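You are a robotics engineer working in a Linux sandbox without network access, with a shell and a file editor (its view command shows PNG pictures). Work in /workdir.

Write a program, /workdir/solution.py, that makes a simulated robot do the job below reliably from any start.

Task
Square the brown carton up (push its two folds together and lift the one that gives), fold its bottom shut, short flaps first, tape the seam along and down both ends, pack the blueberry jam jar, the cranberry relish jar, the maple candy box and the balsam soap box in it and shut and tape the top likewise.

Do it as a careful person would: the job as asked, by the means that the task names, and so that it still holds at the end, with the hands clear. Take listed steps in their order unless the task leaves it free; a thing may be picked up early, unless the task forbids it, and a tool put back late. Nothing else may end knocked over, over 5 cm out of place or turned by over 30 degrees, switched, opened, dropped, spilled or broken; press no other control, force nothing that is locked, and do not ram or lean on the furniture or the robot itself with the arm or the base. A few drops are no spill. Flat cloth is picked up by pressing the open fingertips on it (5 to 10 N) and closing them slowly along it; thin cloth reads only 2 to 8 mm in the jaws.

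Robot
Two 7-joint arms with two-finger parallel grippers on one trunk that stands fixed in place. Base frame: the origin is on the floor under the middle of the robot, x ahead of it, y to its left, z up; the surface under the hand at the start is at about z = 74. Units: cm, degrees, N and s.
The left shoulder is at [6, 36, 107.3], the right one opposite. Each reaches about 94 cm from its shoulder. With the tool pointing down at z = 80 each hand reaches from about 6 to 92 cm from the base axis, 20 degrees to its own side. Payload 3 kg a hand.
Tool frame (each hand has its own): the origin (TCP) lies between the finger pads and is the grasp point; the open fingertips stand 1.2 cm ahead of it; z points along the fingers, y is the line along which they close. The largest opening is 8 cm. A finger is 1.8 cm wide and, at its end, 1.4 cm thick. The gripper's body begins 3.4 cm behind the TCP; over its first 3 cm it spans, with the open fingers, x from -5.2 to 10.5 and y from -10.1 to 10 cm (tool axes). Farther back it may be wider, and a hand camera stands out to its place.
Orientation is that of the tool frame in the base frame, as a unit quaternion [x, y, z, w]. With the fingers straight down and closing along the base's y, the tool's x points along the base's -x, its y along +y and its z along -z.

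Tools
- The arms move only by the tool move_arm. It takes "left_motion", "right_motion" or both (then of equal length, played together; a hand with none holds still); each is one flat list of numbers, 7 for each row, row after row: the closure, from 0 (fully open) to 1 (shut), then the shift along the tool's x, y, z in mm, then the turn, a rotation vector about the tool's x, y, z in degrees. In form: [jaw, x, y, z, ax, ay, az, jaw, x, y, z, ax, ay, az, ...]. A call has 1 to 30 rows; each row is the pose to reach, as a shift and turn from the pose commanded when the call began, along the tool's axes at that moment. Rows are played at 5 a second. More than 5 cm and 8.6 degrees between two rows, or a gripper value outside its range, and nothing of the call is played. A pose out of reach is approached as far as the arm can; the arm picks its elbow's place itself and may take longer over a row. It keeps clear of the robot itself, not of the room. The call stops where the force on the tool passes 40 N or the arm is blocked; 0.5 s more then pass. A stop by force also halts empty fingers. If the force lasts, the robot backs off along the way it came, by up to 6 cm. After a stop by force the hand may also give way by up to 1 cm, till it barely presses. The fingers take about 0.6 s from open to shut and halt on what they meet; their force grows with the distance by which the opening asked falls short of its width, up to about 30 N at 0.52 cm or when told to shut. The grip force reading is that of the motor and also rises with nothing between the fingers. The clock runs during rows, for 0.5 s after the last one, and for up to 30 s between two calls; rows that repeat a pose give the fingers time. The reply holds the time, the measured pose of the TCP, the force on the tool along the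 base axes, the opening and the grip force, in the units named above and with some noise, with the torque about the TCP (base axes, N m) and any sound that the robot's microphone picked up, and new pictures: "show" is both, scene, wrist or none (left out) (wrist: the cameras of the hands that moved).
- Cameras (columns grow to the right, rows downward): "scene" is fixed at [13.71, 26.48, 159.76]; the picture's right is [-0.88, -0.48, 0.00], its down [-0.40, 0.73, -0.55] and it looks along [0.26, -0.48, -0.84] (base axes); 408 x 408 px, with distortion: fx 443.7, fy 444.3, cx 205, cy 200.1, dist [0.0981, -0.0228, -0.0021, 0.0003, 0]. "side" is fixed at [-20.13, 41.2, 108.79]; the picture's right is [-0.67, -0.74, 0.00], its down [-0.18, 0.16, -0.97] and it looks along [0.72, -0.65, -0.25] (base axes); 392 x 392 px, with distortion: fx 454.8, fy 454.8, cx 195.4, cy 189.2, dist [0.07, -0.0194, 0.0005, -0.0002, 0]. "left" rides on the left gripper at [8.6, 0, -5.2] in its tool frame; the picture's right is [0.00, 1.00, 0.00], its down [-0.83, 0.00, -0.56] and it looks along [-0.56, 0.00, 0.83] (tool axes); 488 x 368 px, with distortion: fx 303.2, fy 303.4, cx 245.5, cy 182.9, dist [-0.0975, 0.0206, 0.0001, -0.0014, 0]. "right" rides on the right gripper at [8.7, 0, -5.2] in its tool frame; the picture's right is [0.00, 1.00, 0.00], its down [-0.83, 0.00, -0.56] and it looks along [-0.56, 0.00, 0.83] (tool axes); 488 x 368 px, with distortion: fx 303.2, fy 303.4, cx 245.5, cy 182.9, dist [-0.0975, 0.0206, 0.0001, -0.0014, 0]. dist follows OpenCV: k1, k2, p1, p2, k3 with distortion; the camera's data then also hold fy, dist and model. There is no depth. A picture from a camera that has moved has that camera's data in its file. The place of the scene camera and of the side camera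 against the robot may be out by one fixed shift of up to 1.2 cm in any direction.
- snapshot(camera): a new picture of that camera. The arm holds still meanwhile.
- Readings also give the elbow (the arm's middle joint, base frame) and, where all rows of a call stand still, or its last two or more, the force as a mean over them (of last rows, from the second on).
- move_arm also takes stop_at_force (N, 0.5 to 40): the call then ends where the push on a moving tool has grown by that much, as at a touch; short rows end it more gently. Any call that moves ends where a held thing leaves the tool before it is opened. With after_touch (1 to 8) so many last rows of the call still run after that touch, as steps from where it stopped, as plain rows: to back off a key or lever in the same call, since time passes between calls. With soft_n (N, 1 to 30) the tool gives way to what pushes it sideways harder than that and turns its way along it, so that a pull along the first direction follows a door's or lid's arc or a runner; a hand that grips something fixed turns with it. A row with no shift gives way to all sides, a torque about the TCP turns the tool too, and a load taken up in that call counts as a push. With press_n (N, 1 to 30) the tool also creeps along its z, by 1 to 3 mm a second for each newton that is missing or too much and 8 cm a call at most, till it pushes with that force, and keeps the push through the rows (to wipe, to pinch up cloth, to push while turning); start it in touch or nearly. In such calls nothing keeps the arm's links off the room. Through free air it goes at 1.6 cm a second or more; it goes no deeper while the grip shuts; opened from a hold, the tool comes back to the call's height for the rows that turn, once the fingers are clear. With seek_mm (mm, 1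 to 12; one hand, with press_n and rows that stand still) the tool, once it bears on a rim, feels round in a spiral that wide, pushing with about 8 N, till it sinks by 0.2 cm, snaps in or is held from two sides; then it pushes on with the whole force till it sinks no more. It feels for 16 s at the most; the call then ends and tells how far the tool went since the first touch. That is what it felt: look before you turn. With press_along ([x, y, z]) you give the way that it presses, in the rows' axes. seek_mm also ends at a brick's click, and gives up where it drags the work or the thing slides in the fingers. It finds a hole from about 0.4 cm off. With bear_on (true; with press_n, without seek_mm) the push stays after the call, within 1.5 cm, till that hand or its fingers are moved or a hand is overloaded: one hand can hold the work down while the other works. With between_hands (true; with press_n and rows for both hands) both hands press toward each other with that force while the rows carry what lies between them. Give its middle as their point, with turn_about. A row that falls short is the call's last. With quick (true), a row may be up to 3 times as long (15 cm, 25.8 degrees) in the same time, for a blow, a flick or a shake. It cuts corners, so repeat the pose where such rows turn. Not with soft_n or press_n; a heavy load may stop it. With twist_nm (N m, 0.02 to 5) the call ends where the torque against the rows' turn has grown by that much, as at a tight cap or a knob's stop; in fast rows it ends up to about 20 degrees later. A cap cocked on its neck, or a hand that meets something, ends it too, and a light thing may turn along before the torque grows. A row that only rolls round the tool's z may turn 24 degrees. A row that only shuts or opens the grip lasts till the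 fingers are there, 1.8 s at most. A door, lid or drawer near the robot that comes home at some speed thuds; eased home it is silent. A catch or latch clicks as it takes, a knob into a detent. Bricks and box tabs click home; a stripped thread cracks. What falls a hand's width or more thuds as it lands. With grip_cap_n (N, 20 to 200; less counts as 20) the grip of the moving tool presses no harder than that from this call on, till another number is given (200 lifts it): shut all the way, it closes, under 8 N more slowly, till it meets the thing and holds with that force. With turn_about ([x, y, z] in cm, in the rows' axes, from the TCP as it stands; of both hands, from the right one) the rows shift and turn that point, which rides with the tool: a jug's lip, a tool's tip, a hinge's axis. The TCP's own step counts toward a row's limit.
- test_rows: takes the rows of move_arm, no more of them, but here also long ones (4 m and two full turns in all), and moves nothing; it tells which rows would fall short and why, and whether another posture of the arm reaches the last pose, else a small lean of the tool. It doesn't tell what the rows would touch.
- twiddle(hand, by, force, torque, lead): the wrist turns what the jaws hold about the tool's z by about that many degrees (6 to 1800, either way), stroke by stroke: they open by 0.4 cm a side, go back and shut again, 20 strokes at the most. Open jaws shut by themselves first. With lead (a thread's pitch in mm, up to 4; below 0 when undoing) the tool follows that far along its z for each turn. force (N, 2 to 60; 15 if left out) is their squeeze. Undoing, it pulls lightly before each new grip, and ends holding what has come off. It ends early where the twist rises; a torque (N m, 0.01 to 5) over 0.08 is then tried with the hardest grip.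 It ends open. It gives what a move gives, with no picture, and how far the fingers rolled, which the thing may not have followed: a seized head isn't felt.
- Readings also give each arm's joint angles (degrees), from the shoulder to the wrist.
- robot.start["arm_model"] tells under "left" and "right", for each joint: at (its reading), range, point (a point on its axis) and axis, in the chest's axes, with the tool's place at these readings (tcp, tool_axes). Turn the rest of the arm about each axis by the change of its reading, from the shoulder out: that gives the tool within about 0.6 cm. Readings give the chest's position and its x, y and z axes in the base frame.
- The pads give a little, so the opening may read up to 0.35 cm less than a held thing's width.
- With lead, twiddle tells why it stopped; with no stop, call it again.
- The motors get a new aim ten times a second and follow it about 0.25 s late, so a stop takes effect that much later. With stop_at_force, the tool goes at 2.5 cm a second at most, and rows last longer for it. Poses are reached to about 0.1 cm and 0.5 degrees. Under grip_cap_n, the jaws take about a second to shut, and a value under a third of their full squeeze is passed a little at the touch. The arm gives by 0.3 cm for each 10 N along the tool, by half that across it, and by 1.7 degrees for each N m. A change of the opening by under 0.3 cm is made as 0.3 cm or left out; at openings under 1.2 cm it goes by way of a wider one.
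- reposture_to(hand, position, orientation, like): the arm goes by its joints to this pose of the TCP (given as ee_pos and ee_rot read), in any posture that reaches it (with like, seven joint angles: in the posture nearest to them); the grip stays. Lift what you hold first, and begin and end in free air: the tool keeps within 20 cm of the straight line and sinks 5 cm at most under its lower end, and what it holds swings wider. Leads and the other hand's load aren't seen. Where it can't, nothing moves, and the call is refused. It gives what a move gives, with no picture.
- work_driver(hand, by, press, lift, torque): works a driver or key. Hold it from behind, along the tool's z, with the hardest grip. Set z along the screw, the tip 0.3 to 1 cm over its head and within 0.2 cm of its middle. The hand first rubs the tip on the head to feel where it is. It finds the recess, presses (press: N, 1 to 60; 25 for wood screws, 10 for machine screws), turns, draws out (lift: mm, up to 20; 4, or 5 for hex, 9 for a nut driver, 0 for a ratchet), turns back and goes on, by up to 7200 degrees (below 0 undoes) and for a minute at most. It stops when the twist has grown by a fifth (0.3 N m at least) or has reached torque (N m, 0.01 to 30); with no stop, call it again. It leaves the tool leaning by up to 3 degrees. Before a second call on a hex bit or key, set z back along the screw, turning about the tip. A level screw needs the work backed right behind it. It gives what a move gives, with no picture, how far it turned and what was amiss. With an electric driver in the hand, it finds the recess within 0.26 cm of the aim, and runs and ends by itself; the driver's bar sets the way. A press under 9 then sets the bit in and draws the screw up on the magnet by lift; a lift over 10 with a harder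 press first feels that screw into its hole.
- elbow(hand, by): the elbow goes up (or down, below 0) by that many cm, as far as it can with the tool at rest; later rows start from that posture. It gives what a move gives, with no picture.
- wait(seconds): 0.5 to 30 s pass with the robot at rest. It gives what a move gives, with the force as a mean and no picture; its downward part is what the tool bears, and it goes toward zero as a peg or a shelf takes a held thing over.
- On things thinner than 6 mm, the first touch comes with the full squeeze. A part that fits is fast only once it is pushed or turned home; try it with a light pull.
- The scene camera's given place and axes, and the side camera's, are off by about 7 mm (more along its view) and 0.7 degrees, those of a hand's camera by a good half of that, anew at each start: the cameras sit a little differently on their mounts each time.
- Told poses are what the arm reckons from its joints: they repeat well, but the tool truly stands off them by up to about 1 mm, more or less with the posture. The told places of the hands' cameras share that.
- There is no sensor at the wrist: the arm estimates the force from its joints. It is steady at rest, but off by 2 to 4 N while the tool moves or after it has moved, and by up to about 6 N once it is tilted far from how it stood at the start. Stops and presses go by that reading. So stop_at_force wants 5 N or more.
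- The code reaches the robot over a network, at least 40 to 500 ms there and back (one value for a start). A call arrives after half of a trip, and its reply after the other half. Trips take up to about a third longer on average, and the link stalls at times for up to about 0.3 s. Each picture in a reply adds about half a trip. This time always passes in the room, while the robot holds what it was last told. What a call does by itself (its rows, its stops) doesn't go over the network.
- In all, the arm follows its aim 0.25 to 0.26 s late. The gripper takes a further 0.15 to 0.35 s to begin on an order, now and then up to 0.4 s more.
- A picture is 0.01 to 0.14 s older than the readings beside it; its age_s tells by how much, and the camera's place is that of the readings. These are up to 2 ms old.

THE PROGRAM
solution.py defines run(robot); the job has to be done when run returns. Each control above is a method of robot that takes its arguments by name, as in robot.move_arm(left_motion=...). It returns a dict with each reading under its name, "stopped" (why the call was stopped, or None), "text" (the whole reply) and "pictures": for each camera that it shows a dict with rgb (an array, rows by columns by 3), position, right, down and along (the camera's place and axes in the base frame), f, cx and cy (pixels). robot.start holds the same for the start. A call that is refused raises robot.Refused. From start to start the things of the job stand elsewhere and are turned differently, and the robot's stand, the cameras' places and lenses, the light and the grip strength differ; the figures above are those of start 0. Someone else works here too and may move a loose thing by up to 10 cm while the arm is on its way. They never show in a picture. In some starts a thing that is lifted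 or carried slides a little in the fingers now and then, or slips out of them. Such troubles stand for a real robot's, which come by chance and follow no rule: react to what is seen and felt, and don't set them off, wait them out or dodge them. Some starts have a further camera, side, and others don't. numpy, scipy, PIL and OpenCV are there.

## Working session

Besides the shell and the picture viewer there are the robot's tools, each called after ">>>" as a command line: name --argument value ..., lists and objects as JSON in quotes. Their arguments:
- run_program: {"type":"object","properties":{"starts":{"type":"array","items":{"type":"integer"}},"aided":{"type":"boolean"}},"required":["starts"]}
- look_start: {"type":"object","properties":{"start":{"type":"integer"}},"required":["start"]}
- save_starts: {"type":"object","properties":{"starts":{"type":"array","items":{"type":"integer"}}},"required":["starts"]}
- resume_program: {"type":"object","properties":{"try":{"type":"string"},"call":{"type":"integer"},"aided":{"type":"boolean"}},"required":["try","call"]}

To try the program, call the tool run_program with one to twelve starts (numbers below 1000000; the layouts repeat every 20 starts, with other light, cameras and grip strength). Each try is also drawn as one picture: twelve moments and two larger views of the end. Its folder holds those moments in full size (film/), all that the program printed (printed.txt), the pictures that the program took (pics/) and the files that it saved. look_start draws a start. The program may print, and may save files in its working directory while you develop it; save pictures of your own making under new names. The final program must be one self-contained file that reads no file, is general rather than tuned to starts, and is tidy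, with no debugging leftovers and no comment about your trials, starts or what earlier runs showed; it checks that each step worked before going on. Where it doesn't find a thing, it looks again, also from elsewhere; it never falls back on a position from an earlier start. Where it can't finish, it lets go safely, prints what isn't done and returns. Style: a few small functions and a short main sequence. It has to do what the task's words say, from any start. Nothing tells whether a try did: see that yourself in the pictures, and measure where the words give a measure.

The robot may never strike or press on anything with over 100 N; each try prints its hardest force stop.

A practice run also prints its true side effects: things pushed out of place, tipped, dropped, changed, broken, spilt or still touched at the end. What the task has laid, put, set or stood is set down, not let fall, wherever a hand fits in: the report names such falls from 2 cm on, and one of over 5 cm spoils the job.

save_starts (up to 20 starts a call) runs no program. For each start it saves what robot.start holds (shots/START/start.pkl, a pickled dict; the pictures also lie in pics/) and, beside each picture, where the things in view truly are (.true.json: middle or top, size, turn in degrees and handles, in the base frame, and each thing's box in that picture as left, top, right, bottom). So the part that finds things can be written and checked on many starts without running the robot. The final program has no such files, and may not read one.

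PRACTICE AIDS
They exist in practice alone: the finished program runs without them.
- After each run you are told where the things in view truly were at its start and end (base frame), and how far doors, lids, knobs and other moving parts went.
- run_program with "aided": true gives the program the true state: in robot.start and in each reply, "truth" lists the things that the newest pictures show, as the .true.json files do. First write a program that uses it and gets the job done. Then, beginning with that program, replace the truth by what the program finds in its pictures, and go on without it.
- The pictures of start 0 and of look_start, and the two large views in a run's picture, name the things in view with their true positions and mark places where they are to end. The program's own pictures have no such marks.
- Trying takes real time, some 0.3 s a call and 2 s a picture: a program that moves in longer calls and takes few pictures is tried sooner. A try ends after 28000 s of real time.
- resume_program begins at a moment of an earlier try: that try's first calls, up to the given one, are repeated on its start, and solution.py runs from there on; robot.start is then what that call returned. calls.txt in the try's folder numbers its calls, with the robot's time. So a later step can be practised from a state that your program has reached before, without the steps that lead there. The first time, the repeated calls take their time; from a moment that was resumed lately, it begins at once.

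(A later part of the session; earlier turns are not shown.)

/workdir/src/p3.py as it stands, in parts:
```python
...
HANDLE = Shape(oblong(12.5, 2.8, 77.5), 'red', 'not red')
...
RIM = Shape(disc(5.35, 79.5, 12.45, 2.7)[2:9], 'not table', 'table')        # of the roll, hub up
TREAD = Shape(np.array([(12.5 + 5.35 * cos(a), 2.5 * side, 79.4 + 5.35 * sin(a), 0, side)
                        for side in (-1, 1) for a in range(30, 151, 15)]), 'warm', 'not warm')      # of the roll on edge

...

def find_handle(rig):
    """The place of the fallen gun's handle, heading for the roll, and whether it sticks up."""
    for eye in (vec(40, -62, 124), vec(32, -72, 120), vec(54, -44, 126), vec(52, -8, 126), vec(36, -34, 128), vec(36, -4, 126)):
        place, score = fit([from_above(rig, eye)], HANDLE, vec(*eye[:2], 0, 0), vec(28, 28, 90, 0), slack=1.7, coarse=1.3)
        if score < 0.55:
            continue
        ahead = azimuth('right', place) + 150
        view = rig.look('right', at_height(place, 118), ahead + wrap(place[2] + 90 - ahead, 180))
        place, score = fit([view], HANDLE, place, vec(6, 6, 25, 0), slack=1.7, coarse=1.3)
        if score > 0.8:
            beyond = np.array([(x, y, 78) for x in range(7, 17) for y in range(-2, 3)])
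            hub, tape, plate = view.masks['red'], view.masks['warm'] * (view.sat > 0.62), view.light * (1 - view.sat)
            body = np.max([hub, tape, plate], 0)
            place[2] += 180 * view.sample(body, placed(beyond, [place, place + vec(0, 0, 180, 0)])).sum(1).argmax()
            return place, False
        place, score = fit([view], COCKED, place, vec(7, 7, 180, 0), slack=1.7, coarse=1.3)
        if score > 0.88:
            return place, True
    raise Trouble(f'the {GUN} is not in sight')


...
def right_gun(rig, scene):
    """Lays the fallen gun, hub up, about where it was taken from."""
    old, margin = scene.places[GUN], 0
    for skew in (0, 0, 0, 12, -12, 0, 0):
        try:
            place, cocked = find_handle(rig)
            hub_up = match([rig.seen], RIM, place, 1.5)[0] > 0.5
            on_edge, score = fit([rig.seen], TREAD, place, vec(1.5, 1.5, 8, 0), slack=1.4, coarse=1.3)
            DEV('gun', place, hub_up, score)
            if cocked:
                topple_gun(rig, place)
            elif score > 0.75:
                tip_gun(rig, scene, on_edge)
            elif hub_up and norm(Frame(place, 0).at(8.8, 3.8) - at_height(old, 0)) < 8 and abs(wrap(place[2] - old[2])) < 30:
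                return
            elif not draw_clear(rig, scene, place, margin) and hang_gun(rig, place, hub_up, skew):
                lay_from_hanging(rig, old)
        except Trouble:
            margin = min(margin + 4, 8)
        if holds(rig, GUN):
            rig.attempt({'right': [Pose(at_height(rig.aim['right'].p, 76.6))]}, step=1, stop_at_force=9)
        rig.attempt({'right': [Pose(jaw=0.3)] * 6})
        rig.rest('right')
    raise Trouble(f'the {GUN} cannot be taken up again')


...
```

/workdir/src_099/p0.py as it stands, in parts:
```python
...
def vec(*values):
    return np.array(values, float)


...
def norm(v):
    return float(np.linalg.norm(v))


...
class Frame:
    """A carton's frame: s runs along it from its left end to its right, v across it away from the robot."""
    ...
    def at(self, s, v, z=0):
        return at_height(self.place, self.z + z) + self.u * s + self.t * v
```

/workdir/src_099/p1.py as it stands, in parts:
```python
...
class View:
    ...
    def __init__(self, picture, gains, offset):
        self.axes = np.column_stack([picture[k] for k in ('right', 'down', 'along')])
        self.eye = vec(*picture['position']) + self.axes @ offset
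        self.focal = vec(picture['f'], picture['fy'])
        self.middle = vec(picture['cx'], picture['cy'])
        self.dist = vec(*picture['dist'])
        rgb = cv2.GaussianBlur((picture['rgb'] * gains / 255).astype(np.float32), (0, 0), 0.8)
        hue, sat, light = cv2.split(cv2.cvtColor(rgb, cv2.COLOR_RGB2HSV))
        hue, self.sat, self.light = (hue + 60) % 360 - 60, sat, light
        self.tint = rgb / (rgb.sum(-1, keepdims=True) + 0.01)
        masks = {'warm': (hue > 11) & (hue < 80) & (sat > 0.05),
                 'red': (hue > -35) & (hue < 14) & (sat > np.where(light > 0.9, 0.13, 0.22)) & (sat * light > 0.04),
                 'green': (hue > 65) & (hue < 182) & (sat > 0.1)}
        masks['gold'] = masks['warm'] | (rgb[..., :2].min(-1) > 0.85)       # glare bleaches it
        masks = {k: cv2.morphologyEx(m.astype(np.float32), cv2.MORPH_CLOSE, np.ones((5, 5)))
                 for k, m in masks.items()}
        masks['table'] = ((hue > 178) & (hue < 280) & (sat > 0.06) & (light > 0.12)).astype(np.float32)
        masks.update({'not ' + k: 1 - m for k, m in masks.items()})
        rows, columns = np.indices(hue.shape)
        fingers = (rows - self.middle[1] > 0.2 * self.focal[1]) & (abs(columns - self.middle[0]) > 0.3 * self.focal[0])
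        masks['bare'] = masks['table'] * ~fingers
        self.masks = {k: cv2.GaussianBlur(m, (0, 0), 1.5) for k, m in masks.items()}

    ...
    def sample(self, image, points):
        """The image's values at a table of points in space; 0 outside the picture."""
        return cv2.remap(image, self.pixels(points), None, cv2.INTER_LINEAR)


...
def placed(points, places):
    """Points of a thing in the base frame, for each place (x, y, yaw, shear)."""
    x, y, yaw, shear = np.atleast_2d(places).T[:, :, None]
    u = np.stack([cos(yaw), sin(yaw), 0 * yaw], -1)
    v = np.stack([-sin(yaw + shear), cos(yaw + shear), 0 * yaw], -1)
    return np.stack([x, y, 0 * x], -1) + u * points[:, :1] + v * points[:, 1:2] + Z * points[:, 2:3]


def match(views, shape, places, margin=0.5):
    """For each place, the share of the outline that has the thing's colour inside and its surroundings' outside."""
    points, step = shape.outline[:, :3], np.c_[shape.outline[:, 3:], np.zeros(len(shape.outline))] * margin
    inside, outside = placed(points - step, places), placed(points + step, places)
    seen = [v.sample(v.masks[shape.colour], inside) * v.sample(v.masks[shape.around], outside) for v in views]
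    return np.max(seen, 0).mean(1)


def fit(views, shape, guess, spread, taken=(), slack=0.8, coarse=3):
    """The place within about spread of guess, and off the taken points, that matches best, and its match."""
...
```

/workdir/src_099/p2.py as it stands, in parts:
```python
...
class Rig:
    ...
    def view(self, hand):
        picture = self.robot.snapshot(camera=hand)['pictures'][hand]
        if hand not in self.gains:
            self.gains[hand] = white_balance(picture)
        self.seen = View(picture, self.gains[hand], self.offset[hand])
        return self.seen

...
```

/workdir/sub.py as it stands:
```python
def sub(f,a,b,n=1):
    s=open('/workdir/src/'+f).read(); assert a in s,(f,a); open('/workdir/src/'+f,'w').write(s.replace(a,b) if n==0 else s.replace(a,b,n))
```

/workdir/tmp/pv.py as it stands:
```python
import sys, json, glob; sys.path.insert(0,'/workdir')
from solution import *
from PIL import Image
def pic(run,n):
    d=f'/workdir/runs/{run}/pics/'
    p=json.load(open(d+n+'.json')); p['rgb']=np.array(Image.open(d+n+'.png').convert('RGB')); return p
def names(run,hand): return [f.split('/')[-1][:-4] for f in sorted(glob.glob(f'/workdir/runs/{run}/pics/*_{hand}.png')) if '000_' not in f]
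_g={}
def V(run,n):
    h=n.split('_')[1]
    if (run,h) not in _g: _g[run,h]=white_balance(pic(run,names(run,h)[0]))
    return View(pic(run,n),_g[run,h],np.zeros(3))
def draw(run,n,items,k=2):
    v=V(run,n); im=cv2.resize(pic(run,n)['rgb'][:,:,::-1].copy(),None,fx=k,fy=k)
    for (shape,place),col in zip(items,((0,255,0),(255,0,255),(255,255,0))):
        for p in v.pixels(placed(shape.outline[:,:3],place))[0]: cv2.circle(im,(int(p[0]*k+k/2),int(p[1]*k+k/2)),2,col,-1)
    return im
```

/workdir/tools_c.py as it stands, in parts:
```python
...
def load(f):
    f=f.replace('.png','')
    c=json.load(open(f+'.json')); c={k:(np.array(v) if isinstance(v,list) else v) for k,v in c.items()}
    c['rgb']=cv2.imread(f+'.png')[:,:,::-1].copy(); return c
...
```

View /workdir/tmp/a.png

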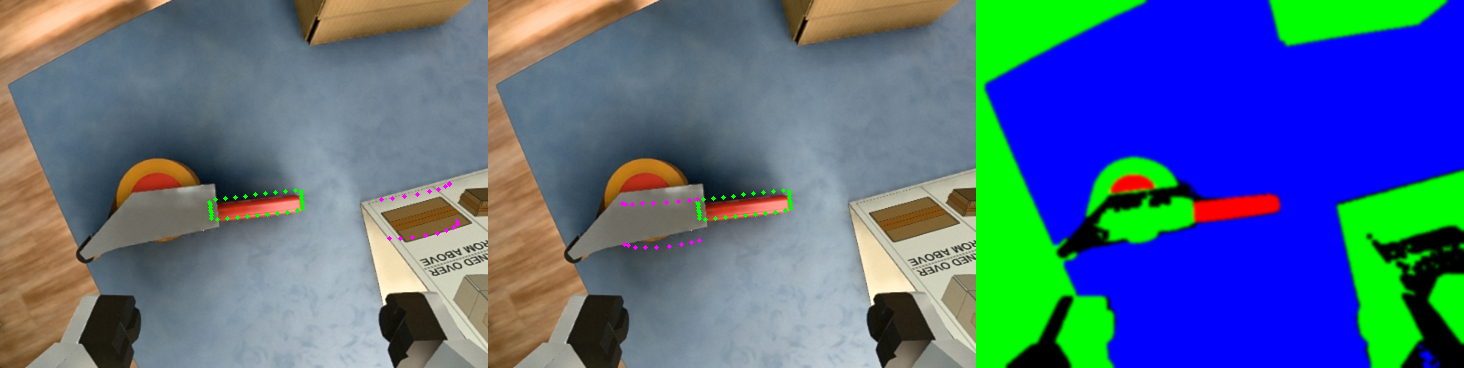

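```bash
cd /workdir; grep -c "handle (" runs/*/log.txt | grep -v ":0" | tr '\n' ' '; ls runs/101_start414/pics | head -4; cat runs/101_start414/pics/183_right.json | head -30 | tr -d '\n '; ls tmp/*.py | tr '\n' ' '
```

```text
runs/060_start102/log.txt:8 runs/066_start137/log.txt:5 runs/067_start137/log.txt:14 runs/068_start137/log.txt:7 runs/069_start137/log.txt:1 runs/070_start137/log.txt:3 runs/094_start501/log.txt:2 runs/095_start509/log.txt:7 runs/096_start507/log.txt:2 runs/097_start509/log.txt:7 runs/100_start414/log.txt:7 runs/101_start414/log.txt:7 168_right.json
168_right.png
171_right.json
171_right.png
{"position":[62.62,-53.83,118.73],"right":[0.4224,0.9065,0.0004],"down":[0.9064,-0.4224,0.0031],"along":[0.0029,-0.0009,-1.0],"f":303.2,"cx":245.5,"cy":182.9,"fy":303.4,"dist":[-0.0975,0.0206,0.0001,-0.0014,0],"model":"radial","age_s":0.036}tmp/cl.py tmp/cl2.py tmp/cl3.py tmp/cl4.py tmp/cl5.py tmp/cl6.py tmp/cl7.py tmp/cl8.py tmp/e1.py tmp/e2.py tmp/e3.py tmp/e4.py tmp/e5.py tmp/e6.py tmp/e7.py tmp/e8.py tmp/e9.py tmp/ed.py tmp/ed1.py tmp/edge.py tmp/f1.py tmp/f2.py tmp/g1.py tmp/g2.py tmp/g3.py tmp/g4.py tmp/h1.py tmp/h2.py tmp/hd.py tmp/j1.py tmp/k2.py tmp/k5.py tmp/ly.py tmp/ov.py tmp/ov2.py tmp/pv.py tmp/q.py tmp/q1.py tmp/q2.py tmp/r413.py tmp/r6.py 
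```

```bash
cd /workdir/tmp; cat > h3.py <<'E'
from pv import *
import pv, pickle, os
from multiprocessing import Pool
def one(a):
    r,n=a
    v=V(r,n); place,score=fit([v],HANDLE,vec(*v.eye[:2],0,0),vec(9,9,90,0),slack=1.7,coarse=1.3)
    return r,n,place,score
jobs=[]
for d in sorted(glob.glob('/workdir/runs/*/pics')):
    r=d.split('/')[-2]
    if int(r[:3])<66: continue
    for n in names(r,'right'):
        p=json.load(open(f'{d}/{n}.json'))
        if 117<p['position'][2]<119.3 and p['along'][2]<-0.98 and abs(p['position'][2]-118.65)>0.06: jobs.append((r,n))
print(len(jobs))
with Pool(os.cpu_count()) as P: res=[x for x in P.map(one,jobs) if x[3]>0.8]
pickle.dump(res,open('handles.pkl','wb')); print(len(res))
E
nproc; time python3 h3.py
```

```text
2
621
273
real	1m0.069s
user	1m39.641s
sys	0m12.832s
```

```bash
cd /workdir/tmp; cat > h4.py <<'E'
from pv import *
import pv, pickle, os, zlib, base64
res=pickle.load(open('handles.pkl','rb'))
beyond = np.array([(x, y, 78) for x in range(7, 17) for y in range(-2, 3)])
wide = np.array([(x, y, 79) for x in range(7, 17) for y in range(-7, 8)])
near = np.array([(x, y, 78) for x in range(7, 12) for y in range(-1, 2)])
rows=[]; last=None
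for r,n,place,score in res:
    if last and last[0]==r and norm((place-last[1])[:2])<0.7: continue
    last=r,place
    v=V(r,n); two=[place, place + vec(0, 0, 180, 0)]
    hub, tape, plate = v.masks['red'], v.masks['warm'] * (v.sat > 0.62), v.light * (1 - v.sat)
    f=lambda im,pts: v.sample(im.astype(np.float32), placed(pts,two)).mean(1)
    a=f(np.max([hub,tape,plate],0),beyond); b=f(np.maximum(hub,tape),wide); c=f(v.masks['not table'],near); h=f(hub,wide)
    s=np.array([a[0]-a[1],b[0]-b[1],c[0]-c[1],h[0]-h[1]])
    if s[:3].sum()<0: place=two[1]; s=-s
    fr=Frame(place,78.5); pts=np.array([[fr.at(x,y) for x in np.arange(-18,22,.25)] for y in np.arange(10,-10,-.25)])
    on,sc=fit([v], TREAD, place, vec(1.5, 1.5, 8, 0), slack=1.4, coarse=1.3)
    rows.append((r,n,place,s,v.sample(pic(r,n)['rgb'],pts),sc,on,match([v], RIM, place, 1.5)[0]))
pickle.dump(rows,open('handles2.pkl','wb')); print(len(rows))
E
time python3 h4.py; cat > h5.py <<'E'
from pv import *
import pickle
rows=pickle.load(open('handles2.pkl','rb'))
rows.sort(key=lambda x:min(x[3][:3]*vec(1,2,1)))
out=[]
for r,n,place,s,im,sc,on,rim in rows[:48]:
    im=np.vstack([im,np.zeros((26,160,3),np.uint8)]); cv2.putText(im,f'{r[:3]}_{r[9:]} {n[:3]} T{sc:.2f}',(0,90),0,.38,(255,255,0)); cv2.putText(im,' '.join(f'{x:.2f}' for x in s),(0,102),0,.38,(255,255,255)); out.append(im)
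Image.fromarray(np.vstack([np.hstack(out[i:i+8]) for i in range(0,len(out),8)])).save('a.png')
E
python3 h5.py
```

```text
206
real	0m32.641s
user	0m31.630s
sys	0m1.485s
```

View /workdir/tmp/a.png

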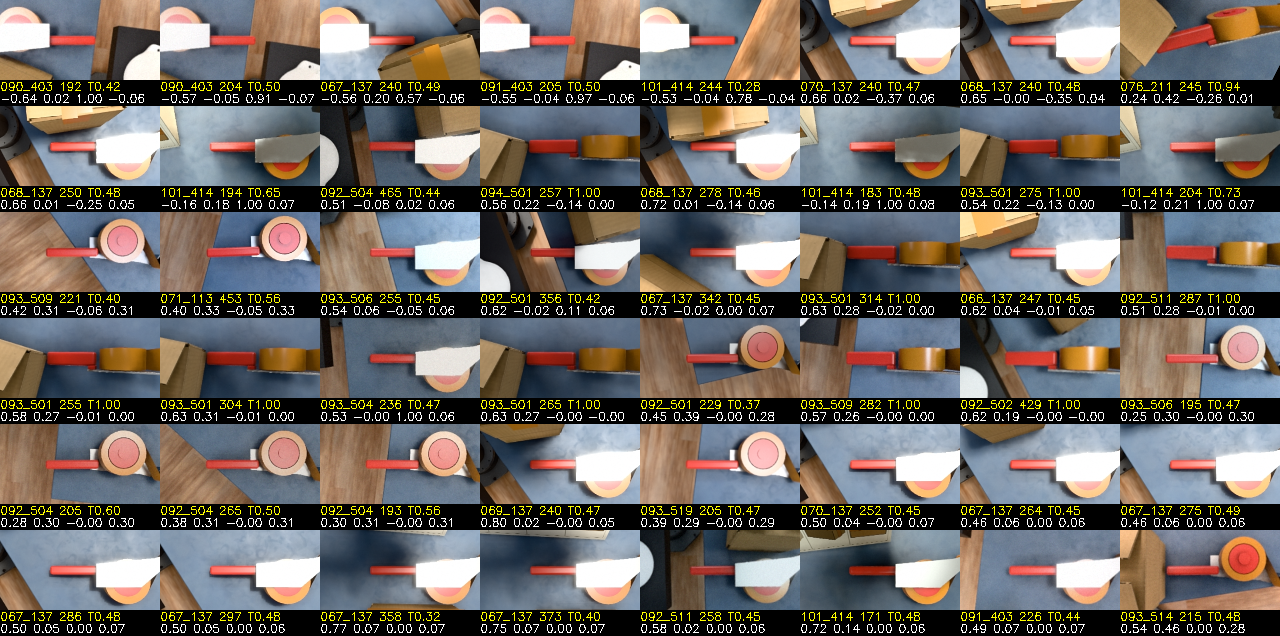

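```bash
cd /workdir/tmp; cat > h6.py <<'E'
from pv import *
import pickle
rows=pickle.load(open('handles2.pkl','rb'))
wide = np.array([(x, y, 78.5) for x in range(7, 17) for y in range(-7, 8)])
A=[]
for r,n,place,s,im,sc,on,rim in rows:
    if s[0]+8*s[3]<0: place=place+vec(0,0,180,0); s=-s
    v=V(r,n); two=[place, place + vec(0, 0, 180, 0)]
    hub, tape, plate = v.masks['red'], v.masks['warm'] * (v.sat > 0.62), v.light * (1 - v.sat)
    d=v.sample((np.maximum(tape,plate)+6*hub).astype(np.float32), placed(wide,two)).mean(1)
    on,sc=fit([v], TREAD, place, vec(1.5, 1.5, 8, 0), slack=1.4, coarse=1.3)
    A.append((s[0]+8*s[3], d[0]-d[1], sc, norm((on-place)[:2]), v.sample(hub,placed(wide,place)).mean(), match([v], RIM, place, 1.5)[0]))
A=np.array(A); np.set_printoptions(precision=2,suppress=True,linewidth=200)
print(np.sort(A[:,0])[:10]); print(np.sort(A[:,1])[:10])
print(A[A[:,2]>0.62][:,2:].T); print(A[(A[:,4]<0.03)&(A[:,2]<0.9)])
E
python3 h6.py
```

```text
[0.33 0.35 0.4  0.43 0.45 0.46 0.46 0.46 0.47 0.5 ]
[-0.1  -0.09 -0.04  0.08  0.12  0.13  0.13  0.19  0.2   0.21]
[[1.   1.   0.94 1.   1.   1.   1.   1.   0.64 1.   1.   1.   0.79 1.   1.   1.   1.   1.   1.   1.   0.62 0.62 1.   1.   0.92 1.   0.62 0.89 1.   0.91 1.   1.   0.65 0.73]
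 [0.01 0.32 7.32 0.13 0.5  0.24 0.31 0.07 1.39 0.45 0.34 0.37 0.98 0.54 0.35 0.06 0.11 0.19 0.37 0.37 1.91 1.88 0.26 0.44 4.12 1.06 1.56 5.39 0.02 3.23 0.54 0.6  2.29 2.24]
 [0.01 0.01 0.05 0.   0.   0.01 0.   0.   0.29 0.   0.   0.   0.   0.   0.   0.   0.   0.   0.   0.   0.29 0.29 0.   0.   0.   0.   0.29 0.   0.   0.   0.   0.   0.08 0.07]
 [0.   0.   0.59 0.   0.   0.   0.   0.   1.   0.   0.   0.   0.   0.   0.   0.   0.   0.   0.   0.   1.   1.   0.   0.   0.   0.   1.   0.   0.   0.   0.   0.   0.   0.  ]]
[[ 0.46  0.36  0.32  4.99  0.02  1.  ]
 [ 0.35 -0.09  0.79  0.98  0.    0.  ]
 [ 0.54  0.24  0.89  5.39  0.    0.  ]]
```

```bash
cd /workdir/tmp; cat > h7.py <<'E'
from pv import *
import pickle
rows=pickle.load(open('handles2.pkl','rb'))
wide = np.array([(x, y, 78.5) for x in range(7, 17) for y in range(-7, 8)])
A=[]
for r,n,place,s,im,sc,on,rim in rows:
    if s[0]+8*s[3]<0: place=place+vec(0,0,180,0); s=-s
    if sc<0.52: continue
    v=V(r,n); o=[]
    for t in (0.05,0.2,0.35):
        v.masks['x']=(v.masks['warm']*(v.sat>t)).astype(np.float32)
        o.append(fit([v], TREAD._replace(colour='x'), place, vec(1.5, 1.5, 8, 0), slack=1.4, coarse=1.3)[1])
    A.append(o+[v.sample(v.masks['red'],placed(wide,place)).mean(),rim])
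A=np.array(A); np.set_printoptions(precision=2,suppress=True,linewidth=200)
print(A[np.argsort(A[:,0])][-36:].T)
E
python3 h7.py
```

```text
[[0.6  0.62 0.62 0.62 0.62 0.63 0.63 0.7  0.79 0.89 0.91 0.92 0.94 1.   1.   1.   1.   1.   1.   1.   1.   1.   1.   1.   1.   1.   1.   1.   1.   1.   1.   1.   1.   1.   1.   1.  ]
 [0.49 0.49 0.65 0.61 0.56 0.56 0.49 0.52 0.79 0.89 0.91 0.92 0.92 1.   1.   1.   1.   1.   1.   1.   1.   1.   1.   1.   1.   1.   1.   1.   1.   1.   1.   1.   1.   1.   1.   1.  ]
 [0.51 0.46 0.56 0.58 0.55 0.55 0.53 0.52 0.79 0.89 0.91 0.92 0.91 1.   1.   1.   1.   1.   1.   1.   1.   1.   1.   1.   1.   1.   1.   1.   0.99 1.   1.   1.   1.   1.   1.   1.  ]
 [0.28 0.28 0.29 0.29 0.29 0.29 0.29 0.07 0.   0.   0.   0.   0.05 0.   0.   0.   0.01 0.01 0.   0.   0.   0.   0.   0.   0.   0.   0.   0.   0.01 0.   0.   0.   0.   0.   0.   0.  ]
 [1.   1.   1.   1.   1.   1.   1.   0.   0.   0.   0.   0.   0.59 0.   0.   0.   0.   0.   0.   0.   0.   0.   0.   0.   0.   0.   0.   0.   0.   0.   0.   0.   0.   0.   0.   0.  ]]
```

```bash
cd /workdir; python3 - <<'E'
from sub import sub
sub('p1.py','''        masks = {k: cv2.morphologyEx(''','''        masks['tape'] = masks['warm'] & (sat > 0.3)
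        masks = {k: cv2.morphologyEx(''')
sub('p3.py',"""for a in range(30, 151, 15)]), 'warm', 'not warm')""","""for a in range(30, 151, 15)]), 'tape', 'not warm')""")
sub('p3.py','''            beyond = np.array([(x, y, 78) for x in range(7, 17) for y in range(-2, 3)])
            hub, tape, plate = view.masks['red'], view.masks['warm'] * (view.sat > 0.62), view.light * (1 - view.sat)
            body = np.max([hub, tape, plate], 0)
            place[2] += 180 * view.sample(body, placed(beyond, [place, place + vec(0, 0, 180, 0)])).sum(1).argmax()
            return place, False
''','''            return toward_roll(view, place), False
''')
sub('p3.py','''def find_handle(rig):''','''def toward_roll(view, place):
    """The handle's place, heading for the end at which the red hub, the tape or the white plate shows."""
    def share(image, half_width):
        beyond = np.array([(x, y, 78.3) for x in range(7, 17) for y in range(-half_width, half_width + 1)])
        return view.sample(image, placed(beyond, ways)).mean(1)

    ways = [place, place + vec(0, 0, 180, 0)]
    tape, plate = view.masks['tape'] * (view.sat > 0.62), view.light * (1 - view.sat)
    return ways[np.argmax(8 * share(view.masks['red'], 7) + share(np.maximum(tape, plate), 2))]


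def find_handle(rig):''')
sub('p3.py','for skew in (0, 0, 0, 12, -12, 0, 0):','for skew in (0, 0, 0, 12, -12, 0, 0, 0, 0):')
E
./mkf.sh 2>&1 | tail -2; cd tmp; cat > h8.py <<'E'
from pv import *
import pickle
rows=pickle.load(open('handles2.pkl','rb')); bad=0
for r,n,place,s,im,sc,on,rim in rows:
    if s[0]+8*s[3]<0: place=place+vec(0,0,180,0)
    if abs(toward_roll(V(r,n),place)[2]-place[2])>1: print(r,n); bad+=1
print(bad,len(rows))
E
python3 h8.py; cd ..; ./mkd.sh
```

```text
1473 ../solution.py
5ea01830174f4d47cf29e0433984ed27  ../solution.py
0 206
```

>>> run_program --starts '[426,446,414,440,441,442]' --aided true

```text
start 426: the program ran to its end; ended at 901 s after 400 calls; force stops 4, the hardest at 59 N; side effects: balsam soap box was let fall 4 cm into its place; picture: runs/102_start426/film.png
truly, at the start (base frame, cm): brown carton middle [61.3, -20.5, 74.2], turned -106.0 degrees; blueberry jam jar middle [73.5, 4.1, 76.8], turned 84.0 degrees; brown carton inside top [56.5, -19.1, 81.8], turned -106.0 degrees; cranberry relish jar middle [73.7, 13.9, 76.8], turned -109.0 degrees; maple candy box middle [60.0, 3.6, 75.5], turned 170.0 degrees; balsam soap box middle [55.7, 18.0, 75.5], turned 60.0 degrees; brown carton back wall middle [57.2, -34.9, 75.1], turned to 178.0 degrees (shut 90.0, open 0.0); brown carton back top flap middle [66.3, -37.5, 75.1], turned to 0.0 degrees (shut 90.0, open 0.0); brown carton right wall middle [56.3, -38.3, 74.4], turned to 2.0 degrees (shut 90.0, open 0.0); brown carton back bottom flap middle [48.2, -32.4, 75.1], turned to 0.0 degrees (shut 90.0, open 0.0); brown carton right top flap middle [64.9, -40.7, 74.4], turned to -0.0 degrees (shut 90.0, open 0.0); brown carton left wall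 middle [62.3, -17.1, 74.8], turned to 2.0 degrees (shut 90.0, open 0.0); brown carton right bottom flap middle [47.6, -35.8, 74.4], turned to -0.0 degrees (shut 90.0, open 0.0); brown carton front top flap middle [70.3, -23.0, 74.2], turned to 0.0 degrees (shut 90.0, open 0.0); brown carton left top flap middle [70.9, -19.5, 74.8], turned to 0.0 degrees (shut 90.0, open 0.0); brown carton front bottom flap middle [52.3, -17.9, 74.2], turned to 0.0 degrees (shut 90.0, open 0.0)
truly, at the end (base frame, cm): brown carton middle [55.5, -29.4, 79.7], turned -115.0 degrees; blueberry jam jar middle [46.3, -23.8, 77.1], turned -175.0 degrees; brown carton inside top [48.6, -26.1, 74.8], turned -115.0 degrees; cranberry relish jar middle [52.7, -27.1, 77.1], turned 162.0 degrees; maple candy box middle [44.7, -30.8, 76.2], turned 159.0 degrees; balsam soap box middle [52.3, -19.1, 76.2], turned 148.0 degrees; brown carton right top flap middle [45.6, -32.6, 84.7], turned to 92.9 degrees (shut 90.0, open 0.0); brown carton right wall middle [43.9, -36.0, 79.7], turned to 91.6 degrees (shut 90.0, open 0.0); brown carton front top flap middle [52.0, -27.7, 85.3], turned to 90.4 degrees (shut 90.0, open 0.0); red tape gun middle [65.7, -55.6, 76.9], turned 11.0 degrees; brown carton back top flap middle [45.2, -24.0, 85.3], turned to 90.6 degrees (shut 90.0, open 0.0); brown carton right bottom flap middle [45.6, -32.6, 74.5], turned to 89.7 degrees (shut 90.0, open 0.0)
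truly, parts that move: brown carton back wall turns from 90 (shut) to 0 (open) degrees: 178 at the start, 45 to 178 on the way, 88.4 at the end; brown carton back top flap turns from 90 (shut) to 0 (open) degrees: 0 at the start, -164.1 to 90.6 on the way, 90.6 at the end; brown carton right wall turns from 90 (shut) to 0 (open) degrees: 2 at the start, 2 to 135 on the way, 91.6 at the end; brown carton back bottom flap turns from 90 (shut) to 0 (open) degrees: 0 at the start, 0 to 90.4 on the way, 90 at the end; brown carton right top flap turns from 90 (shut) to 0 (open) degrees: -0 at the start, -162.2 to 149.5 on the way, 92.9 at the end; brown carton left wall turns from 90 (shut) to 0 (open) degrees: 2 at the start, 2 to 135 on the way, 91.6 at the end; brown carton right bottom flap turns from 90 (shut) to 0 (open) degrees: -0 at the start, -0.1 to 155.1 on the way, 89.7 at the end; brown carton front top flap turns from 90 (shut) to 0 (open) degrees: 0 at the start, -158.7 to 90.4 on the way, 90.4 at the end
STOP 8 the left arm finds no way

start 446: the program ran to its end; ended at 859 s after 383 calls; force stops 0; side effects: none; picture: runs/102_start446/film.png
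truly, at the start (base frame, cm): brown carton middle [61.3, -20.5, 74.2], turned -106.0 degrees; blueberry jam jar middle [73.5, 4.1, 76.8], turned 84.0 degrees; brown carton inside top [56.5, -19.1, 81.8], turned -106.0 degrees; cranberry relish jar middle [73.7, 14.0, 76.8], turned -109.0 degrees; maple candy box middle [60.0, 3.6, 75.5], turned 170.0 degrees; balsam soap box middle [55.7, 18.1, 75.5], turned 60.0 degrees; brown carton back wall middle [57.3, -34.9, 75.1], turned to 178.0 degrees (shut 90.0, open 0.0); brown carton back bottom flap middle [48.2, -32.3, 75.1], turned to 0.0 degrees (shut 90.0, open 0.0); brown carton back top flap middle [66.3, -37.4, 75.1], turned to 0.0 degrees (shut 90.0, open 0.0); brown carton right top flap middle [65.0, -40.7, 74.4], turned to -0.0 degrees (shut 90.0, open 0.0); brown carton left wall middle [62.3, -17.1, 74.8], turned to 2.0 degrees (shut 90.0, open 0.0); brown carton front bottom flap middle [52.3, -17.9, 74.2], turned to 0.0 degrees (shut 90.0, open 0.0); red tape gun middle [65.5, -55.4, 76.9], turned 10.0 degrees; brown carton front top flap middle [70.4, -23.0, 74.2], turned to 0.0 degrees (shut 90.0, open 0.0); brown carton left bottom flap middle [53.6, -14.6, 74.8], turned to 0.0 degrees (shut 90.0, open 0.0); brown carton left top flap middle [70.9, -19.5, 74.8], turned to 0.0 degrees (shut 90.0, open 0.0)
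truly, at the end (base frame, cm): brown carton middle [54.1, -28.5, 79.7], turned -117.0 degrees; blueberry jam jar middle [44.8, -23.1, 77.2], turned -178.0 degrees; brown carton inside top [47.3, -25.1, 74.8], turned -117.0 degrees; cranberry relish jar middle [50.4, -26.5, 77.1], turned 163.0 degrees; maple candy box middle [43.2, -30.6, 76.2], turned 161.0 degrees; balsam soap box middle [49.8, -18.1, 76.2], turned 148.0 degrees; brown carton right top flap middle [44.2, -31.4, 84.8], turned to 92.3 degrees (shut 90.0, open 0.0); brown carton right wall middle [42.4, -34.8, 79.7], turned to 92.3 degrees (shut 90.0, open 0.0); brown carton front top flap middle [50.7, -26.8, 85.3], turned to 90.3 degrees (shut 90.0, open 0.0); red tape gun middle [66.7, -55.2, 76.9], turned 9.0 degrees; brown carton back top flap middle [44.1, -22.8, 85.3], turned to 90.5 degrees (shut 90.0, open 0.0)
truly, parts that move: brown carton back wall turns from 90 (shut) to 0 (open) degrees: 178 at the start, 45 to 178 on the way, 87.7 at the end; brown carton back bottom flap turns from 90 (shut) to 0 (open) degrees: 0 at the start, 0 to 90.4 on the way, 90 at the end; brown carton back top flap turns from 90 (shut) to 0 (open) degrees: 0 at the start, -162 to 90.5 on the way, 90.5 at the end; brown carton right top flap turns from 90 (shut) to 0 (open) degrees: -0 at the start, -159.4 to 154.6 on the way, 92.3 at the end; brown carton left wall turns from 90 (shut) to 0 (open) degrees: 2 at the start, 2 to 135 on the way, 92.3 at the end; brown carton front bottom flap turns from 90 (shut) to 0 (open) degrees: 0 at the start, 0 to 90.4 on the way, 90 at the end; brown carton front top flap turns from 90 (shut) to 0 (open) degrees: 0 at the start, -159.9 to 90.4 on the way, 90.3 at the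 end; brown carton left bottom flap turns from 90 (shut) to 0 (open) degrees: 0 at the start, -1.2 to 152.2 on the way, 89.7 at the end
the maple candy box slipped; it is taken up again
DONE

start 414: the program ran to its end; ended at 1216 s after 492 calls; force stops 0; side effects: balsam soap box was let fall 2 cm into its place; picture: runs/102_start414/film.png
truly, at the start (base frame, cm): brown carton middle [47.6, -17.7, 74.2], turned -94.0 degrees; blueberry jam jar middle [63.4, 6.1, 76.8], turned 159.0 degrees; brown carton inside top [42.7, -17.3, 81.8], turned -94.0 degrees; cranberry relish jar middle [64.2, 14.7, 76.8], turned -90.0 degrees; maple candy box middle [42.0, 3.3, 75.5], turned -137.0 degrees; balsam soap box middle [45.0, 17.2, 75.5], turned -153.0 degrees; brown carton front top flap middle [57.0, -18.4, 74.2], turned to 0.0 degrees (shut 90.0, open 0.0); brown carton left top flap middle [56.8, -14.8, 74.8], turned to 0.0 degrees (shut 90.0, open 0.0); brown carton left wall middle [47.9, -14.2, 74.8], turned to 2.0 degrees (shut 90.0, open 0.0); brown carton back top flap middle [55.8, -33.3, 75.1], turned to 0.0 degrees (shut 90.0, open 0.0); brown carton back wall middle [46.5, -32.6, 75.1], turned to 178.0 degrees (shut 90.0, open 0.0); brown carton left bottom flap middle [38.9, -13.5, 74.8], turned to 0.0 degrees (shut 90.0, open 0.0); brown carton front bottom flap middle [38.2, -16.9, 74.2], turned to 0.0 degrees (shut 90.0, open 0.0); brown carton back bottom flap middle [37.1, -31.9, 75.1], turned to 0.0 degrees (shut 90.0, open 0.0); carton leaflet middle [85.3, -21.7, 87.3], turned -101.0 degrees; red tape gun middle [53.2, -55.3, 76.9], turned 25.0 degrees
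truly, at the end (base frame, cm): brown carton middle [50.0, -26.5, 79.7], turned -110.0 degrees; blueberry jam jar middle [39.4, -22.3, 77.1], turned -97.0 degrees; brown carton inside top [42.8, -23.9, 74.8], turned -110.0 degrees; cranberry relish jar middle [46.2, -24.7, 77.1], turned -169.0 degrees; maple candy box middle [39.4, -29.6, 76.2], turned -13.0 degrees; balsam soap box middle [44.3, -16.6, 76.2], turned -27.0 degrees; red tape gun middle [54.3, -55.1, 76.9], turned 26.0 degrees; brown carton right top flap middle [40.5, -30.7, 84.7], turned to 92.9 degrees (shut 90.0, open 0.0); brown carton right wall middle [39.1, -34.2, 79.7], turned to 91.7 degrees (shut 90.0, open 0.0); brown carton front top flap middle [46.4, -25.2, 85.3], turned to 90.4 degrees (shut 90.0, open 0.0); brown carton back top flap middle [39.3, -22.2, 85.3], turned to 90.6 degrees (shut 90.0, open 0.0)
truly, parts that move: brown carton front top flap turns from 90 (shut) to 0 (open) degrees: 0 at the start, -160.7 to 90.4 on the way, 90.4 at the end; brown carton left top flap turns from 90 (shut) to 0 (open) degrees: 0 at the start, -157.4 to 160 on the way, 97.5 at the end; brown carton left wall turns from 90 (shut) to 0 (open) degrees: 2 at the start, 2 to 135 on the way, 91.7 at the end; brown carton back top flap turns from 90 (shut) to 0 (open) degrees: 0 at the start, -160.9 to 90.6 on the way, 90.6 at the end; brown carton back wall turns from 90 (shut) to 0 (open) degrees: 178 at the start, 45 to 178 on the way, 88.3 at the end; brown carton left bottom flap turns from 90 (shut) to 0 (open) degrees: 0 at the start, -0.9 to 156.5 on the way, 89.7 at the end; brown carton front bottom flap turns from 90 (shut) to 0 (open) degrees: 0 at the start, 0 to 90.5 on the way, 90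 at the end; brown carton back bottom flap turns from 90 (shut) to 0 (open) degrees: 0 at the start, 0 to 90.5 on the way, 90 at the end
the tape gun slipped; it is taken up again
the balsam soap box slipped
the balsam soap box slipped
DONE

start 440: the program ran to its end; ended at 880 s after 389 calls; force stops 0; side effects: none; picture: runs/102_start440/film.png
truly, at the start (base frame, cm): blueberry jam jar middle [52.2, -3.2, 76.8], turned -174.0 degrees; brown carton inside top [38.0, -19.0, 81.8], turned -90.0 degrees; cranberry relish jar middle [48.5, 9.6, 76.8], turned 71.0 degrees; maple candy box middle [40.1, 0.4, 75.5], turned -177.0 degrees; balsam soap box middle [35.4, 9.4, 75.5], turned -167.0 degrees; brown carton back top flap middle [52.4, -34.0, 75.1], turned to 0.0 degrees (shut 90.0, open 0.0); brown carton right top flap middle [52.0, -37.5, 74.4], turned to -0.0 degrees (shut 90.0, open 0.0); brown carton back wall middle [43.0, -34.0, 75.1], turned to 178.0 degrees (shut 90.0, open 0.0); brown carton right wall middle [43.0, -37.5, 74.4], turned to 2.0 degrees (shut 90.0, open 0.0); brown carton front top flap middle [52.4, -19.0, 74.2], turned to 0.0 degrees (shut 90.0, open 0.0); carton leaflet middle [77.0, -26.5, 87.3], turned -90.0 degrees; brown carton left top flap middle [52.0, -15.5, 74.8], turned to 0.0 degrees (shut 90.0, open 0.0); brown carton left wall middle [43.0, -15.5, 74.8], turned to 2.0 degrees (shut 90.0, open 0.0); brown carton back bottom flap middle [33.6, -34.0, 75.1], turned to 0.0 degrees (shut 90.0, open 0.0); brown carton right bottom flap middle [34.0, -37.5, 74.4], turned to -0.0 degrees (shut 90.0, open 0.0); brown carton front bottom flap middle [33.6, -19.0, 74.2], turned to 0.0 degrees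 (shut 90.0, open 0.0)
truly, at the end (base frame, cm): brown carton middle [49.8, -27.1, 79.7], turned -111.0 degrees; blueberry jam jar middle [39.2, -22.7, 77.1], turned -76.0 degrees; brown carton inside top [42.6, -24.3, 74.8], turned -111.0 degrees; cranberry relish jar middle [45.9, -25.5, 77.1], turned -2.0 degrees; maple candy box middle [38.5, -29.8, 76.2], turned 164.0 degrees; balsam soap box middle [44.9, -17.1, 76.2], turned -27.0 degrees; red tape gun middle [45.7, -59.5, 76.9], turned 10.0 degrees; brown carton right top flap middle [40.2, -30.9, 84.8], turned to 91.5 degrees (shut 90.0, open 0.0); brown carton right wall middle [38.7, -34.4, 79.7], turned to 92.3 degrees (shut 90.0, open 0.0); brown carton front top flap middle [46.2, -25.7, 85.3], turned to 90.3 degrees (shut 90.0, open 0.0); brown carton back top flap middle [39.2, -22.3, 85.3], turned to 90.5 degrees (shut 90.0, open 0.0); brown carton right bottom flap middle [40.2, -30.9, 74.5], turned to 89.7 degrees (shut 90.0, open 0.0)
truly, parts that move: brown carton back top flap turns from 90 (shut) to 0 (open) degrees: 0 at the start, -162.9 to 90.5 on the way, 90.5 at the end; brown carton right top flap turns from 90 (shut) to 0 (open) degrees: -0 at the start, -161.4 to 153.5 on the way, 91.5 at the end; brown carton back wall turns from 90 (shut) to 0 (open) degrees: 178 at the start, 45 to 178 on the way, 87.7 at the end; brown carton right wall turns from 90 (shut) to 0 (open) degrees: 2 at the start, 2 to 135 on the way, 92.3 at the end; brown carton front top flap turns from 90 (shut) to 0 (open) degrees: 0 at the start, -160 to 90.4 on the way, 90.3 at the end; brown carton left top flap turns from 90 (shut) to 0 (open) degrees: 0 at the start, -159 to 157.6 on the way, 95.4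 at the end; brown carton left wall turns from 90 (shut) to 0 (open) degrees: 2 at the start, 2 to 135 on the way, 92.3 at the end; brown carton back bottom flap turns from 90 (shut) to 0 (open) degrees: 0 at the start, 0 to 90.5 on the way, 90 at the end
DONE

start 441: the program ran to its end; ended at 1019 s after 380 calls; force stops 0; side effects: none; picture: runs/102_start441/film.png
truly, at the start (base frame, cm): brown carton middle [42.3, -18.6, 74.2], turned -62.0 degrees; blueberry jam jar middle [59.3, 10.3, 76.8], turned 61.0 degrees; brown carton inside top [37.9, -20.9, 81.8], turned -62.0 degrees; cranberry relish jar middle [57.9, 22.2, 76.8], turned -40.0 degrees; maple candy box middle [43.4, 9.3, 75.5], turned 104.0 degrees; balsam soap box middle [40.8, 21.1, 75.5], turned 179.0 degrees; brown carton back top flap middle [57.7, -27.4, 75.1], turned to 0.0 degrees (shut 90.0, open 0.0); carton leaflet middle [82.2, -12.3, 87.3], turned -91.0 degrees; brown carton back wall middle [49.4, -31.8, 75.1], turned to 178.0 degrees (shut 90.0, open 0.0); brown carton front top flap middle [50.6, -14.2, 74.2], turned to 0.0 degrees (shut 90.0, open 0.0); brown carton left top flap middle [48.6, -11.3, 74.8], turned to 0.0 degrees (shut 90.0, open 0.0); brown carton back bottom flap middle [41.1, -36.3, 75.1], turned to 0.0 degrees (shut 90.0, open 0.0); brown carton right bottom flap middle [43.1, -39.2, 74.4], turned to -0.0 degrees (shut 90.0, open 0.0); red tape gun middle [47.3, -52.2, 76.9], turned 12.0 degrees; brown carton left wall middle [40.7, -15.5, 74.8], turned to 2.0 degrees (shut 90.0, open 0.0)
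truly, at the end (base frame, cm): brown carton middle [48.9, -27.1, 79.7], turned -112.0 degrees; blueberry jam jar middle [38.5, -22.6, 77.1], turned 165.0 degrees; brown carton inside top [41.8, -24.3, 74.8], turned -112.0 degrees; cranberry relish jar middle [45.2, -25.2, 77.1], turned -125.0 degrees; maple candy box middle [37.7, -29.8, 76.2], turned 163.0 degrees; balsam soap box middle [43.6, -17.2, 76.2], turned 152.0 degrees; red tape gun middle [47.3, -52.3, 76.9], turned 13.0 degrees; brown carton right top flap middle [39.3, -30.9, 84.8], turned to 91.0 degrees (shut 90.0, open 0.0); brown carton right wall middle [37.8, -34.4, 79.7], turned to 92.2 degrees (shut 90.0, open 0.0); brown carton front top flap middle [45.4, -25.7, 85.3], turned to 90.3 degrees (shut 90.0, open 0.0); brown carton back top flap middle [38.4, -22.3, 85.3], turned to 90.4 degrees (shut 90.0, open 0.0)
truly, parts that move: brown carton back top flap turns from 90 (shut) to 0 (open) degrees: 0 at the start, -162.2 to 90.4 on the way, 90.4 at the end; brown carton back wall turns from 90 (shut) to 0 (open) degrees: 178 at the start, 45 to 178 on the way, 87.8 at the end; brown carton front top flap turns from 90 (shut) to 0 (open) degrees: 0 at the start, -160.5 to 90.3 on the way, 90.3 at the end; brown carton left top flap turns from 90 (shut) to 0 (open) degrees: 0 at the start, -158.7 to 154.5 on the way, 92.5 at the end; brown carton back bottom flap turns from 90 (shut) to 0 (open) degrees: 0 at the start, 0 to 90.4 on the way, 90 at the end; brown carton right bottom flap turns from 90 (shut) to 0 (open) degrees: -0 at the start, -0.6 to 158.1 on the way, 89.8 at the end; brown carton left wall turns from 90 (shut) to 0 (open) degrees: 2 at the start, 2 to 135 on the way, 92.2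 at the end; brown carton front bottom flap turns from 90 (shut) to 0 (open) degrees: 0 at the start, 0 to 90.5 on the way, 90 at the end
DONE

start 442: the program ran to its end; ended at 950 s after 400 calls; force stops 0; side effects: balsam soap box was let fall 2 cm into its place; picture: runs/102_start442/film.png
truly, at the start (base frame, cm): blueberry jam jar middle [52.7, 1.0, 76.8], turned -85.0 degrees; brown carton inside top [34.1, -18.9, 81.8], turned -86.0 degrees; cranberry relish jar middle [53.7, 10.1, 76.8], turned -114.0 degrees; maple candy box middle [37.0, 1.6, 75.5], turned -63.0 degrees; balsam soap box middle [38.6, 13.9, 75.5], turned 29.0 degrees; brown carton back top flap middle [49.6, -32.7, 75.1], turned to 0.0 degrees (shut 90.0, open 0.0); brown carton front top flap middle [48.5, -17.7, 74.2], turned to 0.0 degrees (shut 90.0, open 0.0); brown carton left top flap middle [47.8, -14.3, 74.8], turned to 0.0 degrees (shut 90.0, open 0.0); brown carton back wall middle [40.3, -33.4, 75.1], turned to 178.0 degrees (shut 90.0, open 0.0); carton leaflet middle [74.6, -19.8, 87.3], turned -94.0 degrees; brown carton left wall middle [38.8, -15.0, 74.8], turned to 2.0 degrees (shut 90.0, open 0.0); brown carton right wall middle [40.5, -36.9, 74.4], turned to 2.0 degrees (shut 90.0, open 0.0); brown carton back bottom flap middle [30.9, -34.1, 75.1], turned to 0.0 degrees (shut 90.0, open 0.0); brown carton front bottom flap middle [29.7, -19.2, 74.2], turned to 0.0 degrees (shut 90.0, open 0.0); brown carton left bottom flap middle [29.9, -15.7, 74.8], turned to 0.0 degrees (shut 90.0, open 0.0); brown carton right bottom flap middle [31.6, -37.6, 74.4], turned to -0.0 degrees (shut 90.0, open 0.0)
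truly, at the end (base frame, cm): brown carton middle [49.4, -27.2, 79.7], turned -112.0 degrees; blueberry jam jar middle [38.8, -22.6, 77.1], turned 22.0 degrees; brown carton inside top [42.2, -24.4, 74.8], turned -112.0 degrees; cranberry relish jar middle [45.8, -25.4, 77.1], turned 168.0 degrees; maple candy box middle [38.6, -30.2, 76.2], turned -17.0 degrees; balsam soap box middle [44.4, -17.3, 76.2], turned 153.0 degrees; red tape gun middle [43.9, -54.6, 76.9], turned 23.0 degrees; brown carton right top flap middle [39.8, -31.0, 84.8], turned to 91.2 degrees (shut 90.0, open 0.0); brown carton right wall middle [38.2, -34.5, 79.7], turned to 92.2 degrees (shut 90.0, open 0.0); brown carton front top flap middle [45.8, -25.8, 85.3], turned to 90.3 degrees (shut 90.0, open 0.0); brown carton back top flap middle [38.9, -22.4, 85.3], turned to 90.4 degrees (shut 90.0, open 0.0); brown carton right bottom flap middle [39.8, -31.0, 74.5], turned to 89.7 degrees (shut 90.0, open 0.0)
truly, parts that move: brown carton back top flap turns from 90 (shut) to 0 (open) degrees: 0 at the start, -161.9 to 90.4 on the way, 90.4 at the end; brown carton front top flap turns from 90 (shut) to 0 (open) degrees: 0 at the start, -159.4 to 90.4 on the way, 90.3 at the end; brown carton left top flap turns from 90 (shut) to 0 (open) degrees: 0 at the start, -157.4 to 154.7 on the way, 93.3 at the end; brown carton back wall turns from 90 (shut) to 0 (open) degrees: 178 at the start, 45 to 178 on the way, 87.8 at the end; brown carton left wall turns from 90 (shut) to 0 (open) degrees: 2 at the start, 2 to 135 on the way, 92.2 at the end; brown carton right wall turns from 90 (shut) to 0 (open) degrees: 2 at the start, 2 to 135 on the way, 92.2 at the end; brown carton back bottom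 flap turns from 90 (shut) to 0 (open) degrees: 0 at the start, 0 to 90.4 on the way, 90 at the end; brown carton front bottom flap turns from 90 (shut) to 0 (open) degrees: 0 at the start, 0 to 90.4 on the way, 90 at the end
DONE
```

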